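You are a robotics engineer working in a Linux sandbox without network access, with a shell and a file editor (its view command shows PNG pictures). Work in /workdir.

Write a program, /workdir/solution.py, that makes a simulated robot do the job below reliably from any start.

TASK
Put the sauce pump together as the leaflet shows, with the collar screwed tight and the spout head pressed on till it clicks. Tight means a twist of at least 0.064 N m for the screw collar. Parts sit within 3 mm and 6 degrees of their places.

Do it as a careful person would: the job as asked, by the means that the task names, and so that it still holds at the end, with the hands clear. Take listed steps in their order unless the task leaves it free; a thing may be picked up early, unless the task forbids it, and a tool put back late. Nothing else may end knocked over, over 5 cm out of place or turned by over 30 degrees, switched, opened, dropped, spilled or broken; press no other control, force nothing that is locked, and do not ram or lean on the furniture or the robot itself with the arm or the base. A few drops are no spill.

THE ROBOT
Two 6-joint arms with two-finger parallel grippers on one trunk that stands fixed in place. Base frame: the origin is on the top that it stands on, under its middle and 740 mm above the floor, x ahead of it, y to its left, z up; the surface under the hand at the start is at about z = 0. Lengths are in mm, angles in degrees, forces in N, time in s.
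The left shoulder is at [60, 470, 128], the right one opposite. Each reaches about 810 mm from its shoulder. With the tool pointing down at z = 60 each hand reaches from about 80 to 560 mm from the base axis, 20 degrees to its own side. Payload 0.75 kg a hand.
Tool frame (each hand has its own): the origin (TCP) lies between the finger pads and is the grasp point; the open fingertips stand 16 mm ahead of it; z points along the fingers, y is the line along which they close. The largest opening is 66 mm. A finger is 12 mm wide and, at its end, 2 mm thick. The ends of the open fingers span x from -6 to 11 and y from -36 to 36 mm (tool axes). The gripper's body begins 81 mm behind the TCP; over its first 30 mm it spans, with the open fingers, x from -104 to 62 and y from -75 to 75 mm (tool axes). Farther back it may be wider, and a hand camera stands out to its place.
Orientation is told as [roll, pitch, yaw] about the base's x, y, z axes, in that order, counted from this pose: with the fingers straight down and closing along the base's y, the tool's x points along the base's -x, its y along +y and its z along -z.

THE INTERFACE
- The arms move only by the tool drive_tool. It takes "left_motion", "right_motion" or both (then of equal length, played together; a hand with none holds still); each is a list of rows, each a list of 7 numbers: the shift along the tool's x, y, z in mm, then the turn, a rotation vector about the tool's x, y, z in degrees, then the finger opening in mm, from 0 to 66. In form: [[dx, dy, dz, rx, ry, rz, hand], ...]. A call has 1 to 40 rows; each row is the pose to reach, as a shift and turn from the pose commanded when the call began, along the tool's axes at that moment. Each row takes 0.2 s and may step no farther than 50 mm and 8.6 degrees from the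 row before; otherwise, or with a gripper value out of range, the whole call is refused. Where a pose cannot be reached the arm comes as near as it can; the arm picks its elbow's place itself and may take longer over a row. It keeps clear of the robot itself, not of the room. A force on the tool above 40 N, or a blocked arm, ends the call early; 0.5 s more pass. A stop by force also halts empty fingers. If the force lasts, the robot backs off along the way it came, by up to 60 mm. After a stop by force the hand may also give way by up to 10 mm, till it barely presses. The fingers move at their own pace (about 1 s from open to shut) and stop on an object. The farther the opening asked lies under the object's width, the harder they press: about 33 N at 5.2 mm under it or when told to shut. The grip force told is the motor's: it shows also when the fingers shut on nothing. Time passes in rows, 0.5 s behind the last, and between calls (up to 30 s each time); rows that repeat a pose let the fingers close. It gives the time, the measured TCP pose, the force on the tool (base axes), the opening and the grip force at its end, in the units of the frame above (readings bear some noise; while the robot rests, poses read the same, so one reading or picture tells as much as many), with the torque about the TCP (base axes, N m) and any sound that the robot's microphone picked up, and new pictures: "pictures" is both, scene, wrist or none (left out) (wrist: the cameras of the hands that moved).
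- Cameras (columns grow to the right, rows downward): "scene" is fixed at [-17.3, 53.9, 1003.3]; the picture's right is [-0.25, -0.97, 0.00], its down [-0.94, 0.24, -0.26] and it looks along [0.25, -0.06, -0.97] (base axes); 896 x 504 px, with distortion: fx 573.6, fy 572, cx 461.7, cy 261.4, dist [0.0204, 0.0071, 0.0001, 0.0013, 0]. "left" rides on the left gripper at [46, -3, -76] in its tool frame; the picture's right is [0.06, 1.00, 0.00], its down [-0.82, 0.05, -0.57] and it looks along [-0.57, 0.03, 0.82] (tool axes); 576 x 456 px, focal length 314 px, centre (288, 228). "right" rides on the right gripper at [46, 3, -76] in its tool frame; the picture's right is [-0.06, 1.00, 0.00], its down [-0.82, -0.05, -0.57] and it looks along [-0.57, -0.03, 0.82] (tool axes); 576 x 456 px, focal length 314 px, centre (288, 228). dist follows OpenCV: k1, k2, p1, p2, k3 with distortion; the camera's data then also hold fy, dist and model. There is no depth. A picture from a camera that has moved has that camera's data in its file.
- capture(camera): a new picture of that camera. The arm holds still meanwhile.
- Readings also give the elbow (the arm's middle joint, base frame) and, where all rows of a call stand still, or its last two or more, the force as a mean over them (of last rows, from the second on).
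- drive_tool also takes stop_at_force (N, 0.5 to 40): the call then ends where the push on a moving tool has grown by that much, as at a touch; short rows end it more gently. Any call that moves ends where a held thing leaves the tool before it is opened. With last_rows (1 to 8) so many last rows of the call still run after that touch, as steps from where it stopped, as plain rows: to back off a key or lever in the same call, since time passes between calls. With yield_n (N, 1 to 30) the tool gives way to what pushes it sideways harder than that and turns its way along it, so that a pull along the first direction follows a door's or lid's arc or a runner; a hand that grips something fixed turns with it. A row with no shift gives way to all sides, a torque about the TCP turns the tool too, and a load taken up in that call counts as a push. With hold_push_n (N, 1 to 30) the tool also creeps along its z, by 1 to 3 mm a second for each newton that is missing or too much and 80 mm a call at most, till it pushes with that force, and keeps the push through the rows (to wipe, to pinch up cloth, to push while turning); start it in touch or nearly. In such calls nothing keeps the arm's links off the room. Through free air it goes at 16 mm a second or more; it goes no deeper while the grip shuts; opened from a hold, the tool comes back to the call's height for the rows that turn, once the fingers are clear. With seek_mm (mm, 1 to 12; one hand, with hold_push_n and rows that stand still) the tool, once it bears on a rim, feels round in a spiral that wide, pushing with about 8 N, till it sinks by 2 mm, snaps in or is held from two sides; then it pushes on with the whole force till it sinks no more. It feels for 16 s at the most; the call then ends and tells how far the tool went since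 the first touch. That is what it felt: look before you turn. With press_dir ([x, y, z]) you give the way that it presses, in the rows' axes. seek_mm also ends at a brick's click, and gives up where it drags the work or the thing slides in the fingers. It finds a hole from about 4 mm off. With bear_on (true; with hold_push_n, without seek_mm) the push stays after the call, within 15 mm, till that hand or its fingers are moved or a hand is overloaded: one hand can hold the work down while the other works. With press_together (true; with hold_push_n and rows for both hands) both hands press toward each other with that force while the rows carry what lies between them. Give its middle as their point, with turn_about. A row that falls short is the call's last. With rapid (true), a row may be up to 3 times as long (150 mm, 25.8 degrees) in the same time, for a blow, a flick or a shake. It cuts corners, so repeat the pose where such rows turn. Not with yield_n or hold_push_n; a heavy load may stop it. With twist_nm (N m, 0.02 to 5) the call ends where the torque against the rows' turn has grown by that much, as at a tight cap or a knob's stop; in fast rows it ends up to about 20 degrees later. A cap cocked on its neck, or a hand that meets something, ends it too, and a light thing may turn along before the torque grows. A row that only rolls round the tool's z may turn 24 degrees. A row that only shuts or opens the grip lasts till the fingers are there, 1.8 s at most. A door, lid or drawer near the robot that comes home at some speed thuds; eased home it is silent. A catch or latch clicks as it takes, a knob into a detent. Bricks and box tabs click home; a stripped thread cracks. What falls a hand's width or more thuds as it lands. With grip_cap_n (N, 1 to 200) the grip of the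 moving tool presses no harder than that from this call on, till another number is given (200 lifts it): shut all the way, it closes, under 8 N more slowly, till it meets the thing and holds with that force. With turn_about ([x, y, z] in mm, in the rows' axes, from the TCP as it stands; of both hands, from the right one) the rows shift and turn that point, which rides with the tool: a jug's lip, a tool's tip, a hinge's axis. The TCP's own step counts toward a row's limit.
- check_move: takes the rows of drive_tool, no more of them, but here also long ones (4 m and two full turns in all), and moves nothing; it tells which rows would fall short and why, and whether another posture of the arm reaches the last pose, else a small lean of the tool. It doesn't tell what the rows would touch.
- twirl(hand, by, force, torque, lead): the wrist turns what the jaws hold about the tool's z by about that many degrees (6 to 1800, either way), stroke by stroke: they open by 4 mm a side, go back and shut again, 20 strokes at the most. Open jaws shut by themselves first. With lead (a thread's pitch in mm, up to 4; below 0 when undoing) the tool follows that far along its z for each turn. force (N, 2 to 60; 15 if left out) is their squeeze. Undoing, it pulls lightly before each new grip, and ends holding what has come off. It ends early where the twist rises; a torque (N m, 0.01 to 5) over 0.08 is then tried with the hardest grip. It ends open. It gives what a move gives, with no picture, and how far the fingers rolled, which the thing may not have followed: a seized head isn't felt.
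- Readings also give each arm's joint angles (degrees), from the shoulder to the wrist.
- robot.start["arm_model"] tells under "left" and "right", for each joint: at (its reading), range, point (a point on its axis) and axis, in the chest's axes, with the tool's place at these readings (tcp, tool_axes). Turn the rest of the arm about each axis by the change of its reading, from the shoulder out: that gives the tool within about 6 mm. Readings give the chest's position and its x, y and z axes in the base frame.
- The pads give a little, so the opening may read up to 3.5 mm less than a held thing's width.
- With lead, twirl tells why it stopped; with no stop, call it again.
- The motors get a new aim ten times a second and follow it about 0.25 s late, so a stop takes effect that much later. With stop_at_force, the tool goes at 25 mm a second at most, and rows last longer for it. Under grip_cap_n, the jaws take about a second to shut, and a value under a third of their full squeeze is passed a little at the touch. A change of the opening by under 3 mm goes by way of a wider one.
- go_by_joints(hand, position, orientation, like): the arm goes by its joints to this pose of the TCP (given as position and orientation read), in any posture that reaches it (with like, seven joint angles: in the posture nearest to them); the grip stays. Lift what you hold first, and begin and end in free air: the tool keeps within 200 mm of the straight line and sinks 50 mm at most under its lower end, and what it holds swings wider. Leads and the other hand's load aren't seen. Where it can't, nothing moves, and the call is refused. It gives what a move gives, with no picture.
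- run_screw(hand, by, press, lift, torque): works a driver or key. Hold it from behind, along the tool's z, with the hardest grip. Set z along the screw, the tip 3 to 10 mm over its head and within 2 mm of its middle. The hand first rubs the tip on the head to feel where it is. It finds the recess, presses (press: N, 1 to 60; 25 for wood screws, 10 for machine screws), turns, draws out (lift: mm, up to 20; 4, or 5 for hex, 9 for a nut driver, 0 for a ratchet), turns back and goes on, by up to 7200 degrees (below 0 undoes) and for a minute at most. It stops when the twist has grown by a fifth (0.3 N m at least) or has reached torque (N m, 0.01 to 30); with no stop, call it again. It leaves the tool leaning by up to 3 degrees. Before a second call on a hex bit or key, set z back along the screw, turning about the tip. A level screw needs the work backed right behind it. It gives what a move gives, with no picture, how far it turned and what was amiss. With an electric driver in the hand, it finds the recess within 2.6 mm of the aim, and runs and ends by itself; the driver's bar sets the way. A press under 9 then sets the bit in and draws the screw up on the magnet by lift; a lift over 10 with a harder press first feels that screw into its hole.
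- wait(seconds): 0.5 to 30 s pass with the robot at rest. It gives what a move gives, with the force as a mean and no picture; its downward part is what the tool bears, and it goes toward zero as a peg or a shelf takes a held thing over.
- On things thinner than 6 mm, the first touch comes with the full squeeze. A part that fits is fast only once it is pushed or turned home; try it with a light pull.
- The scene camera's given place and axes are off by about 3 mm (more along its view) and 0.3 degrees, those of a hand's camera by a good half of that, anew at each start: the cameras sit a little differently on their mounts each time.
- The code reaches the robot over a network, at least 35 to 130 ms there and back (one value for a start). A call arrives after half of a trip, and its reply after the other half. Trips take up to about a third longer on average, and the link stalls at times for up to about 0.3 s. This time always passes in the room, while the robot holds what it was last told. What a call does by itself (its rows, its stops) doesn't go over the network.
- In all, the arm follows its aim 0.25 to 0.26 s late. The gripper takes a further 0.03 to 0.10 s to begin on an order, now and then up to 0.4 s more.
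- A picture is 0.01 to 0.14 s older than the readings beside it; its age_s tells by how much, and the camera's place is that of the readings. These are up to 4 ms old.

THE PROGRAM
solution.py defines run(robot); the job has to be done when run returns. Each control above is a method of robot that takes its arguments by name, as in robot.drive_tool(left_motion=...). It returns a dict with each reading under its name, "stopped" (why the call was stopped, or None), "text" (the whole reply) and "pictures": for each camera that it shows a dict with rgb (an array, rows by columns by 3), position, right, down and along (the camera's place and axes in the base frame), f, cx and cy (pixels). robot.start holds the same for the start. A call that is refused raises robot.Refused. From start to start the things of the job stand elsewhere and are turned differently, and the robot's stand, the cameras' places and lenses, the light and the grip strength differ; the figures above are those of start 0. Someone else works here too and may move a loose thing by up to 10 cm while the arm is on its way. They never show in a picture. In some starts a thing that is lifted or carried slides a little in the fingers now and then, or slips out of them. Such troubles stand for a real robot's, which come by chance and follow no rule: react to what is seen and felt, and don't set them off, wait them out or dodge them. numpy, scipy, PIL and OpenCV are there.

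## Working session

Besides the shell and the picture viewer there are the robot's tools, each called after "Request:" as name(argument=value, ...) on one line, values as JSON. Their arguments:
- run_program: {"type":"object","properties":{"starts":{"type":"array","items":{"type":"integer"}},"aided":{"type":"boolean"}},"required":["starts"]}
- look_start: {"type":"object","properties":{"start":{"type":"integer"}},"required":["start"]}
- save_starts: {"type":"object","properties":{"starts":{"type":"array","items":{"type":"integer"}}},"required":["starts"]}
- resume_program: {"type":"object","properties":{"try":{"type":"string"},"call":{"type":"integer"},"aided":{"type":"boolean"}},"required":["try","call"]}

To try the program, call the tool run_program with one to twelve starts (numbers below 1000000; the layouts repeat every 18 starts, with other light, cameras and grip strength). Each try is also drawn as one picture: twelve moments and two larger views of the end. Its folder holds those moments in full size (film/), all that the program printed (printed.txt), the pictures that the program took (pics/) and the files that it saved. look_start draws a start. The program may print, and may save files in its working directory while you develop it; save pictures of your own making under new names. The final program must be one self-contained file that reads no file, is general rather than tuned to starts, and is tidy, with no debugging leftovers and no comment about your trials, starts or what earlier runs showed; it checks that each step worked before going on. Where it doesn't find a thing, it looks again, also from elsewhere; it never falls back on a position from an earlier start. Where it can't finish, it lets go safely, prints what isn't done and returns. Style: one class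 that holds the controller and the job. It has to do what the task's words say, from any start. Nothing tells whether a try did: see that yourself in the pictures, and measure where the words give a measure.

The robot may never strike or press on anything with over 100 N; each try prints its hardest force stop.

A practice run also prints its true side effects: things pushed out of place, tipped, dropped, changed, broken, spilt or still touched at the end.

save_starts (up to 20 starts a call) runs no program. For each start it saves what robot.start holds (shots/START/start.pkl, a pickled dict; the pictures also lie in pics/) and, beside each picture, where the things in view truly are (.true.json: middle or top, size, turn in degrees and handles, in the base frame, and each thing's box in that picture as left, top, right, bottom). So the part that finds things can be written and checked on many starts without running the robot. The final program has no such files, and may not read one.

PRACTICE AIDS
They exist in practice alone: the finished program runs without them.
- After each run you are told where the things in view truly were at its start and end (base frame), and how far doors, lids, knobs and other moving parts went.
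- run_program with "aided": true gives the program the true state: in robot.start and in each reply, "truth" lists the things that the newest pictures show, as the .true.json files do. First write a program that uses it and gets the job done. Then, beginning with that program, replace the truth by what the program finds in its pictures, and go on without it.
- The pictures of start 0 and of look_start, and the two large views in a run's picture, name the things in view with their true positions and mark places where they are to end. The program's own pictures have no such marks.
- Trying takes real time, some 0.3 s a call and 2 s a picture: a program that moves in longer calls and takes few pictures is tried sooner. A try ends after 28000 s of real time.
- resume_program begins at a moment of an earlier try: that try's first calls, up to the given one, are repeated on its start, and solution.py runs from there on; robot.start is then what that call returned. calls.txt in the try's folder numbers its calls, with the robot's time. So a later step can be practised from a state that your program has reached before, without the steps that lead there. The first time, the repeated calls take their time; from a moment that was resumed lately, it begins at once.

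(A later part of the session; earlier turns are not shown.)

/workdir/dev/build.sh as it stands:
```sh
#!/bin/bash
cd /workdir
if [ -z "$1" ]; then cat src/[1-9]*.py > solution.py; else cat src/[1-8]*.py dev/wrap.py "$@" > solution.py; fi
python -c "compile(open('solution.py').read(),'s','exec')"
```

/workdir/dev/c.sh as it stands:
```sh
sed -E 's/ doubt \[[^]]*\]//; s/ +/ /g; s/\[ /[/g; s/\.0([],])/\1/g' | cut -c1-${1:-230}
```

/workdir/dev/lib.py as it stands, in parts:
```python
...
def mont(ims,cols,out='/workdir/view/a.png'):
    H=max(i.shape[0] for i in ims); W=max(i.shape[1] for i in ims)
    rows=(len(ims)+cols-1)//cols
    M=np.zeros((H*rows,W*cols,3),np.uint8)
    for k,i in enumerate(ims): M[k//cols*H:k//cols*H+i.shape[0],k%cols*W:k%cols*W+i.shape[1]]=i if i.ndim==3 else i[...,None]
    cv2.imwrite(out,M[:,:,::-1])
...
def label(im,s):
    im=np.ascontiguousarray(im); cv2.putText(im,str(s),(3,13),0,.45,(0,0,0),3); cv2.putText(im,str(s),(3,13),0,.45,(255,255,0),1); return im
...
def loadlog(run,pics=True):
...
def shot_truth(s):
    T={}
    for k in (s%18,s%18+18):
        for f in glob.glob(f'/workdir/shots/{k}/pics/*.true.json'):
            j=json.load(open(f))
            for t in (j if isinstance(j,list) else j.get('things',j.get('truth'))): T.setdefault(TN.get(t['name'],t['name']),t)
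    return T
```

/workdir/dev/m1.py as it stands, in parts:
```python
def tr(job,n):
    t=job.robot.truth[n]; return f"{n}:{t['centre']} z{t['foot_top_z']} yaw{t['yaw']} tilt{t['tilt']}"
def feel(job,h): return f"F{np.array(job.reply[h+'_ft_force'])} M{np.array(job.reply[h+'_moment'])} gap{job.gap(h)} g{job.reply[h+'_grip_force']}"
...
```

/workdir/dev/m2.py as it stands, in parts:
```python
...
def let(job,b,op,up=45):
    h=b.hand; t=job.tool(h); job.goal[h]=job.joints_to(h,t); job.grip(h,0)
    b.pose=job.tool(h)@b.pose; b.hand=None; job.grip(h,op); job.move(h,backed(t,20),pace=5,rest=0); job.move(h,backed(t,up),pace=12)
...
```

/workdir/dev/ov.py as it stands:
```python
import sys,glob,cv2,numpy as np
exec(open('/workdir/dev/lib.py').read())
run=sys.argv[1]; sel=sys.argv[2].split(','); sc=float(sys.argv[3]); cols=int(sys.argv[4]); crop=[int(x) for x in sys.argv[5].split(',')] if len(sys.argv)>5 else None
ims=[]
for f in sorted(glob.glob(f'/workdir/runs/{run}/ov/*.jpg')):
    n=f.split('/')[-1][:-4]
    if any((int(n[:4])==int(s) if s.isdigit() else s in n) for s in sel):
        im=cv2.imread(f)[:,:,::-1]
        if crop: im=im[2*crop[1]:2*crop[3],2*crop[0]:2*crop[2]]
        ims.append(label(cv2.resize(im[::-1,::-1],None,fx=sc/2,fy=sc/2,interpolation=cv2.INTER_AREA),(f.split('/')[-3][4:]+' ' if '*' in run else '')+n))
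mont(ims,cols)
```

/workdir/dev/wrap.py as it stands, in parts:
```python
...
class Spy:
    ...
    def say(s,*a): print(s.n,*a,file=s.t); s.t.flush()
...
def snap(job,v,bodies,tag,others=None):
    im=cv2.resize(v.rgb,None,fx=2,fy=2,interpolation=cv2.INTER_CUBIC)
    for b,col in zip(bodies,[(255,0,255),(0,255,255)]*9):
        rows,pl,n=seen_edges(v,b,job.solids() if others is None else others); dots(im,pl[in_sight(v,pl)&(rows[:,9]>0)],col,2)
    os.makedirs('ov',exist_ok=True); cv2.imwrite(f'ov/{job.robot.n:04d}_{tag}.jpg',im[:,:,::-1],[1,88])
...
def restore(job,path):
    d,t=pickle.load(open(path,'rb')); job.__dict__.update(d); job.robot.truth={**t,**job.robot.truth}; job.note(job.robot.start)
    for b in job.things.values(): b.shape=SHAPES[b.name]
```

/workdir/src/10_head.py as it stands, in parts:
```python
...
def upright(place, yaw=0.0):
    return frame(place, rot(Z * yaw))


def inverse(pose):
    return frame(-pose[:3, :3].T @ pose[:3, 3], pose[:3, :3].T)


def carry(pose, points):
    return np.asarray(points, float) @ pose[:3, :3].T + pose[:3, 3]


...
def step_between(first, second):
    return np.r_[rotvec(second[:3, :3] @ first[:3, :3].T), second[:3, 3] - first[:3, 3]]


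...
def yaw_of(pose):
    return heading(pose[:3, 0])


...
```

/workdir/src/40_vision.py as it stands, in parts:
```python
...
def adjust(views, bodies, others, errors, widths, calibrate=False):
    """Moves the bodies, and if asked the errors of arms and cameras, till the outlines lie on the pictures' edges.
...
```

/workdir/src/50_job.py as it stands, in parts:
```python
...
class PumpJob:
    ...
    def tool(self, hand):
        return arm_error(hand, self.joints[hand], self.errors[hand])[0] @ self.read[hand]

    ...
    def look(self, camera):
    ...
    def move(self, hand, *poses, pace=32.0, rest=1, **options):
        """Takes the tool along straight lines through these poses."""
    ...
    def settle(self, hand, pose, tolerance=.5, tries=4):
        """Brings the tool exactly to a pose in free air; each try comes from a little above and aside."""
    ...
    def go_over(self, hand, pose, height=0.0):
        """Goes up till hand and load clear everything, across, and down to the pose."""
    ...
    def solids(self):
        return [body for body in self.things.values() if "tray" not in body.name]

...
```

View /workdir/view/a.png

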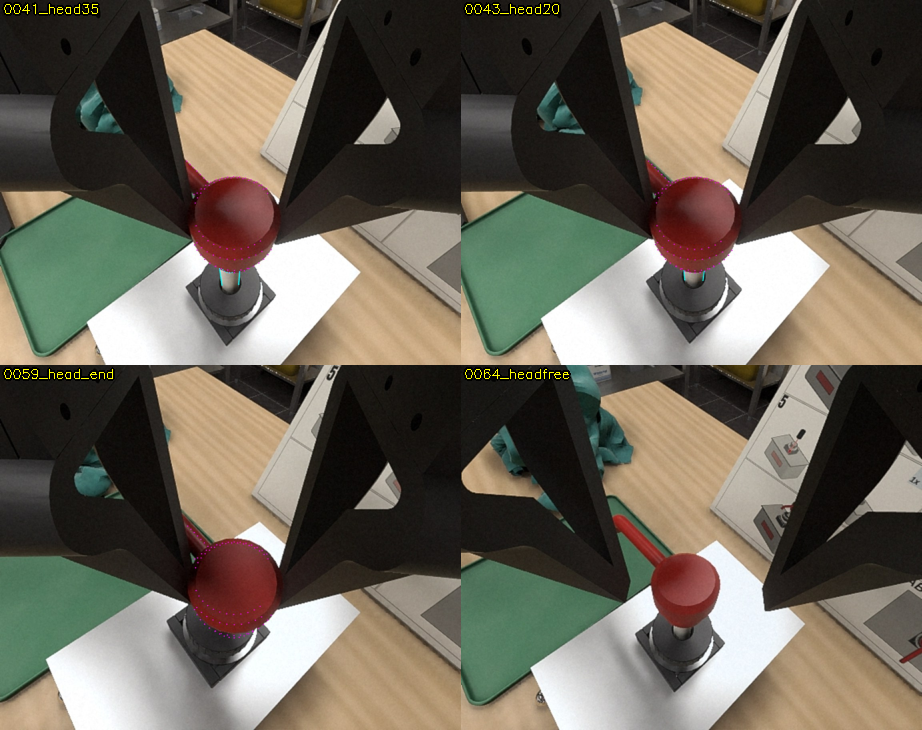

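```bash
cd /workdir; cat > dev/x8.py <<'E'
@safe
def run(job):
    restore(job,'/workdir/runs/017_start4/ck_head_held.pkl'); T=job.things; say=job.robot.say; h='left'
    b=T['head']; base=T['plunger']; yaw=yaw_of(T['jar'].pose)-90
    g=lambda z,off=0*X: upright(carry(base.pose,86*Z)+Z*z+off,yaw)@inverse(b.pose)
    ax=g(0)[:3,:3]; V=[]; base.guess=base.pose; base.spread=np.array([1.5,1.5,.1,3,3,.7])
    job.go_over(h,g(30,-25*ax[:,0]))
    for z,off in ((30,-25*ax[:,0]),(10,-28*ax[:,0])):
        job.settle(h,g(z,off),1); v=job.look(h); V.append(v)
        adjust(V,[base,T['collar']],job.solids(),job.errors,(4,3,2,1.5,1,1)); say('top',carry(base.pose,86*Z),'match %.2f seen %.0f'%(base.match,base.seen),base.doubt,tr(job,'plunger')); snap(job,v,[base,T['collar'],b],'aside')
    job.settle(h,g(6),.4); v=job.look(h); snap(job,v,[base,b],'over'); say(tr(job,'head'))
    for z in range(0,-44,-3):
        ok=job.move(h,g(z),pace=3,rest=2); v=job.look(h); say('lower',z,step_between(job.tool(h),g(z))[3:],feel(job,h),tr(job,'head'),tr(job,'plunger')[-24:])
        if not ok: break
    snap(job,v,[base,b],'end')
    let(job,b,56,30); v=job.look(h); snap(job,v,[],'headfree'); say(tr(job,'head'),tr(job,'plunger'),tr(job,'jar'))
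E
dev/build.sh dev/m1.py dev/m2.py dev/x8.py
```

```text
(no output)
```

Request:
resume_program(try="017_start4", call=329, aided=true)

```text
start 4: the program ran to its end; ended at 783 s after 44 calls; force stops 1, the hardest at 40 N; side effects: none; picture: runs/018_start4/film.png
truly, at the start (base frame, mm): sauce jar middle [315.0, 164.0, 43.0], turned -180.0 degrees; pump lid middle [269.0, 340.0, 19.0], turned 2.0 degrees; pump barrel middle [385.0, 40.0, 51.0], turned -68.0 degrees; valve ball middle [441.0, 11.0, 8.0], turned 176.0 degrees; pump spring middle [70.0, -73.0, 18.0], turned -112.0 degrees; plunger middle [485.0, -207.0, 43.0], turned -73.0 degrees; screw collar middle [290.0, 69.0, 9.0], turned -177.0 degrees; spout head middle [86.0, -227.0, 17.0], turned -5.0 degrees; green parts tray middle [300.0, -120.0, 8.0], turned -90.0 degrees; green lid tray middle [269.0, 340.0, 5.0], turned -88.0 degrees; sauce pump leaflet middle [600.0, 100.0, 133.0], turned -90.0 degrees; glass cloth middle [578.0, -256.0, 27.0], its own corners [[540.0, -300.0, 1.0], [548.0, -385.0, 6.0], [612.0, -285.0, 1.0], [522.0, -140.0, 11.0]], 17% lying open; teal t-shirt middle [381.0, 583.0, 44.0], its own corners (two of the hem, then the upper outer ends) [[288.0, 575.0, 3.0], [392.0, 601.0, 2.0], [301.0, 454.0, 12.0], [313.0, 642.0, 1.0]], the middle of its top edge [492.0, 551.0, 5.0], 12% lying open
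truly, at the end (base frame, mm): sauce jar middle [316.0, 163.0, 43.0], turned -180.0 degrees; pump lid middle [316.0, 163.0, 92.0], turned 0.0 degrees; pump barrel middle [317.0, 162.0, 75.0], turned -1.0 degrees; valve ball middle [197.0, 223.0, 8.0], turned -124.0 degrees; plunger middle [317.0, 162.0, 131.0], turned 45.0 degrees; screw collar middle [317.0, 162.0, 122.0], turned 36.0 degrees; spout head middle [317.0, 190.0, 176.0], turned -179.0 degrees; green lid tray middle [269.0, 340.0, 5.0], turned -88.0 degrees; sauce pump leaflet middle [600.0, 100.0, 133.0], turned -90.0 degrees; detergent capsule middle [121.0, -722.0, 296.0], turned 180.0 degrees; green parts tray middle [300.0, -120.0, 8.0], turned -90.0 degrees; box of nitrile gloves middle [480.0, -800.0, 241.0], turned 90.0 degrees; glass cloth middle [578.0, -256.0, 27.0], its own corners [[540.0, -300.0, 1.0], [548.0, -385.0, 6.0], [612.0, -285.0, 1.0], [522.0, -140.0, 11.0]], 17% lying open; detergent capsule middle [-33.0, -722.0, 296.0], turned -179.0 degrees
```

```bash
cd /workdir; cat runs/018_start4/dev.txt | bash dev/c.sh 240; python dev/ov.py 018_start4 aside,over,end,headfree 0.7 3
```

```text
4 top [318.24 163.77 174.15] match 0.52 seen 38 [0.71 0.46 0.1 0.79 1.12 0.66] plunger:[316, 164, 131] z[88, 174] yaw44.0 tilt0
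6 top [318.11 163.59 174.27] match 0.55 seen 78 [0.48 0.34 0.1 0.58 0.76 0.61] plunger:[316, 164, 131] z[88, 174] yaw44.0 tilt0
9 head:[316, 192, 195] z[178, 212] yaw-180.0 tilt0
11 lower 0 [-0.11 0.62 -0.48] F[0.3 0. 3. ] M[0.1 0.13 0.02] gap32.4 g32.8 head:[316, 191, 190] z[173, 207] yaw-180.0 tilt0 , 174] yaw44.0 tilt0
13 lower -3 [-0.09 0.52 -0.07] F[0.5 -1.8 3.3] M[0.06 0.15 0. ] gap32.4 g33.2 head:[316, 191, 187] z[170, 203] yaw-180.0 tilt0 , 174] yaw44.0 tilt0
15 lower -6 [0.03 0.32 0.23] F[2. -2. 4.6] M[0.09 0.16 -0.01] gap32.4 g32.7 head:[316, 191, 183] z[167, 200] yaw-179.0 tilt0 , 174] yaw44.0 tilt0
17 lower -9 [-0.26 0.87 -1.19] F[2.7 -1.7 7.5] M[0.07 0.16 0.01] gap32.4 g32.9 head:[316, 191, 182] z[165, 198] yaw-179.0 tilt0 , 174] yaw44.0 tilt0
19 lower -12 [0.04 0.86 -1.39] F[1.2 -2.7 7.3] M[0.12 0.15 -0.02] gap32.4 g33.2 head:[316, 191, 179] z[162, 196] yaw-180.0 tilt0 , 174] yaw44.0 tilt0
20 >> drive_tool heard: snap
21 lower -15 [-0.34 0.97 -2.61] F[1.4 -1.8 7.7] M[0.08 0.14 0. ] gap32.4 g32.8 head:[316, 190, 177] z[160, 194] yaw-180.0 tilt0 , 174] yaw44.0 tilt0
23 lower -18 [-0.84 1.89 -4.67] F[3.6 -3.2 14. ] M[0.07 0.15 -0.01] gap32.4 g33.0 head:[317, 190, 176] z[159, 193] yaw-180.0 tilt1 , 174] yaw44.0 tilt1
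25 lower -21 [-0.75 1.87 -7.61] F[1.7 -2.1 17. ] M[0.12 0.21 -0.01] gap32.4 g33.1 head:[317, 190, 176] z[159, 193] yaw-180.0 tilt1 , 174] yaw44.0 tilt1
27 lower -24 [-0.73 1.89 -10.47] F[0.9 -0.9 19.2] M[0.1 0.2 -0.01] gap32.4 g32.9 head:[317, 189, 176] z[158, 193] yaw-180.0 tilt1 , 174] yaw44.0 tilt1
29 lower -27 [-0.62 1.77 -13.43] F[0.3 -1.5 22.5] M[0.07 0.21 -0.04] gap32.4 g33.1 head:[317, 190, 175] z[157, 193] yaw-180.0 tilt2 , 174] yaw44.0 tilt1
31 lower -30 [-0.71 1.97 -16.38] F[0.2 -1.1 26.6] M[0.15 0.19 0.02] gap32.4 g33.2 head:[317, 189, 175] z[157, 193] yaw-180.0 tilt2 , 174] yaw44.0 tilt1
33 lower -33 [-0.91 2.28 -19.33] F[0.9 0.5 31. ] M[0.15 0.28 -0.02] gap32.4 g33.3 head:[317, 189, 175] z[157, 193] yaw-180.0 tilt3 , 174] yaw44.0 tilt1
35 lower -36 [-1.11 2.57 -22.26] F[-1. 1.3 34.3] M[0.23 0.35 -0.01] gap32.4 g33.4 head:[317, 189, 175] z[156, 193] yaw-180.0 tilt3 , 174] yaw44.0 tilt1
37 lower -39 [-1.32 2.67 -25.13] F[-1. 0.8 38.8] M[0.18 0.3 -0.02] gap32.4 g33.2 head:[318, 188, 175] z[157, 193] yaw-180.0 tilt3 , 174] yaw44.0 tilt1
38 >> drive_tool stops so far: 1, the hardest at 40 N | stopped in row 3 (left hand): the force on the tool passed its limit at 40 N (the readings are from after the stop); the commanded pose is now the measured one
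39 >> drive_tool stops so far: 1, the hardest at 40 N
39 lower -42 [-1.11 2.47 -28.34] F[-1.2 2. 1.2] M[-0.02 -0.08 0.01] gap32.4 g33.3 head:[318, 188, 176] z[158, 193] yaw-180.0 tilt2 , 174] yaw44.0 tilt1
40 >> drive_tool stops so far: 1, the hardest at 40 N
41 >> drive_tool stops so far: 1, the hardest at 40 N
42 >> drive_tool stops so far: 1, the hardest at 40 N
43 >> drive_tool stops so far: 1, the hardest at 40 N
44 >> drive_tool stops so far: 1, the hardest at 40 N
44 head:[317, 190, 176] z[158, 193] yaw-179.0 tilt1 plunger:[317, 162, 131] z[88, 174] yaw45.0 tilt0 jar:[316, 163, 43] z[0, 85] yaw-180.0 tilt0
```

View /workdir/view/a.png

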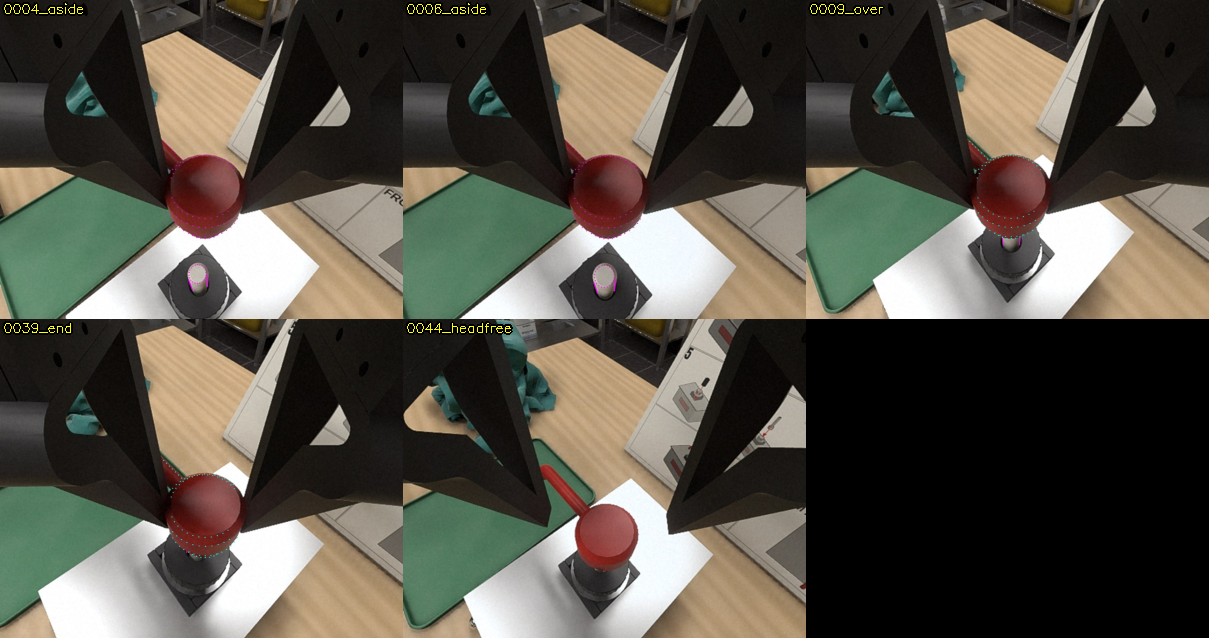

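```bash
cd /workdir; python - <<'E'
exec(open('dev/lib.py').read())
L=loadlog('018_start4',False)
print({k:v for k,v in L[20].items() if not k.startswith(('left','right','chest','truth','text','kw'))})
for r in ('012_start4','012_start16','012_start7','012_start1'):
    for e in loadlog(r,False):
        if e.get('heard') or e.get('stopped'): print(r,e['n'],e.get('heard'),e.get('stopped'),e['left_position'],e['left_finger_gap'],e['right_finger_gap'])
for s in range(18):
    T=shot_truth(s); t=T.get('sauce pump leaflet'); 
    print(s,'leaflet',t['centre'],t['yaw'],t.get('size'),t['foot_top_z'],'| ptray',T['parts tray']['centre'][:2],T['parts tray']['yaw'],'| ltray',T['lid tray']['centre'][:2],'| jar',T['jar']['centre'][:2],T['jar']['yaw'])
E
ls runs/012_start4/pics | head -5
```

```text
{'stopped': None, 'time_s': 757.7, 'heard': 'snap', 'call': 'drive_tool', 'n': 20, 'pictures': {}}
012_start4 120 thud None [306.6, 181.6, 162.3] 26.4 66.0
012_start16 118 None stopped in row 7 (left hand): the force on the tool passed its limit at 40 N (the readings are from after the stop); the commanded pose is now the measured one [285.9, 106.8, 204.3] 31.7 46.8
012_start16 119 None stopped in row 10 (left hand): the force on the tool passed its limit at 40 N (the readings are from after the stop); the commanded pose is now the measured one [287.3, 101.7, 202.6] 31.7 46.8
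012_start16 120 None stopped in row 11 (left hand): the force on the tool passed its limit at 40 N (the readings are from after the stop); the commanded pose is now the measured one [289.6, 97.2, 200.2] 31.7 46.8
012_start1 60 None stopped in row 16 (right hand): the arm was blocked (upper arm on something outside); the commanded pose is now the measured one [298.7, 434.2, 264.6] 65.6 53.0
012_start1 63 None stopped in row 4 (right hand): the arm was blocked (upper arm on something outside); the commanded pose is now the measured one [298.7, 434.2, 264.5] 65.6 53.0
012_start1 65 None stopped in row 4 (right hand): the arm was blocked (upper arm on something outside); the commanded pose is now the measured one [298.7, 434.2, 264.5] 65.6 53.0
012_start1 66 None stopped in row 6 (right hand): the arm was blocked (upper arm on something outside); the commanded pose is now the measured one [298.7, 434.1, 264.4] 65.6 53.0
0 leaflet [600.0, 100.0, 133.0] -90.0 [420.0, 193.0, 265.0] [0.0, 265.0] | ptray [300.0, -120.0] -90.0 | ltray [336.0, 340.0] | jar [347.0, 107.0] 130.0
1 leaflet [505.0, 121.0, 133.0] -89.0 [420.0, 193.0, 265.0] [0.0, 265.0] | ptray [200.0, -120.0] -90.0 | ltray [200.0, 320.0] | jar [185.0, 103.0] -94.0
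2 leaflet [560.0, 64.0, 133.0] -90.0 [420.0, 193.0, 265.0] [0.0, 265.0] | ptray [250.0, -170.0] -90.0 | ltray [271.0, 285.0] | jar [298.0, 61.0] 0.0
3 leaflet [502.0, 118.0, 133.0] -87.0 [420.0, 193.0, 265.0] [0.0, 265.0] | ptray [200.0, -120.0] -90.0 | ltray [192.0, 311.0] | jar [182.0, 89.0] -102.0
4 leaflet [600.0, 100.0, 133.0] -90.0 [420.0, 193.0, 265.0] [0.0, 265.0] | ptray [300.0, -120.0] -90.0 | ltray [269.0, 340.0] | jar [315.0, 164.0] -180.0
5 leaflet [600.0, 100.0, 133.0] -90.0 [420.0, 193.0, 265.0] [0.0, 265.0] | ptray [300.0, -120.0] -90.0 | ltray [273.0, 322.0] | jar [292.0, 97.0] 7.0
6 leaflet [600.0, 100.0, 133.0] -90.0 [420.0, 193.0, 265.0] [0.0, 265.0] | ptray [300.0, -120.0] -90.0 | ltray [315.0, 327.0] | jar [366.0, 140.0] -175.0
7 leaflet [614.0, 105.0, 133.0] -90.0 [420.0, 193.0, 265.0] [0.0, 265.0] | ptray [300.0, -120.0] -90.0 | ltray [320.0, 327.0] | jar [274.0, 117.0] 88.0
8 leaflet [600.0, 100.0, 133.0] -90.0 [420.0, 193.0, 265.0] [0.0, 265.0] | ptray [300.0, -120.0] -90.0 | ltray [322.0, 321.0] | jar [348.0, 77.0] 161.0
9 leaflet [560.0, 3.0, 133.0] -89.0 [420.0, 193.0, 265.0] [0.0, 265.0] | ptray [250.0, -220.0] -90.0 | ltray [227.0, 232.0] | jar [317.0, 17.0] 138.0
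10 leaflet [609.0, 102.0, 133.0] -89.0 [420.0, 193.0, 265.0] [0.0, 265.0] | ptray [306.0, -124.0] -89.0 | ltray [313.0, 327.0] | jar [245.0, 110.0] 97.0
000_left.json
000_left.png
000_right.json
000_right.png
000_scene.jsonTraceback (most recent call last):
  File "<stdin>", line 9, in <module>
TypeError: 'NoneType' object is not subscriptable
```

```bash
cd /workdir; python - <<'E'
exec(open('dev/lib.py').read())
ims=[]
for s in range(18):
    im=cv2.imread(glob.glob(f'shots/{s}/pics/*scene.png')[0])[:,:,::-1]
    ims.append(label(cv2.resize(im,None,fx=.42,fy=.42,interpolation=cv2.INTER_AREA),s))
mont(ims,4)
E
```

```text
(no output)
```

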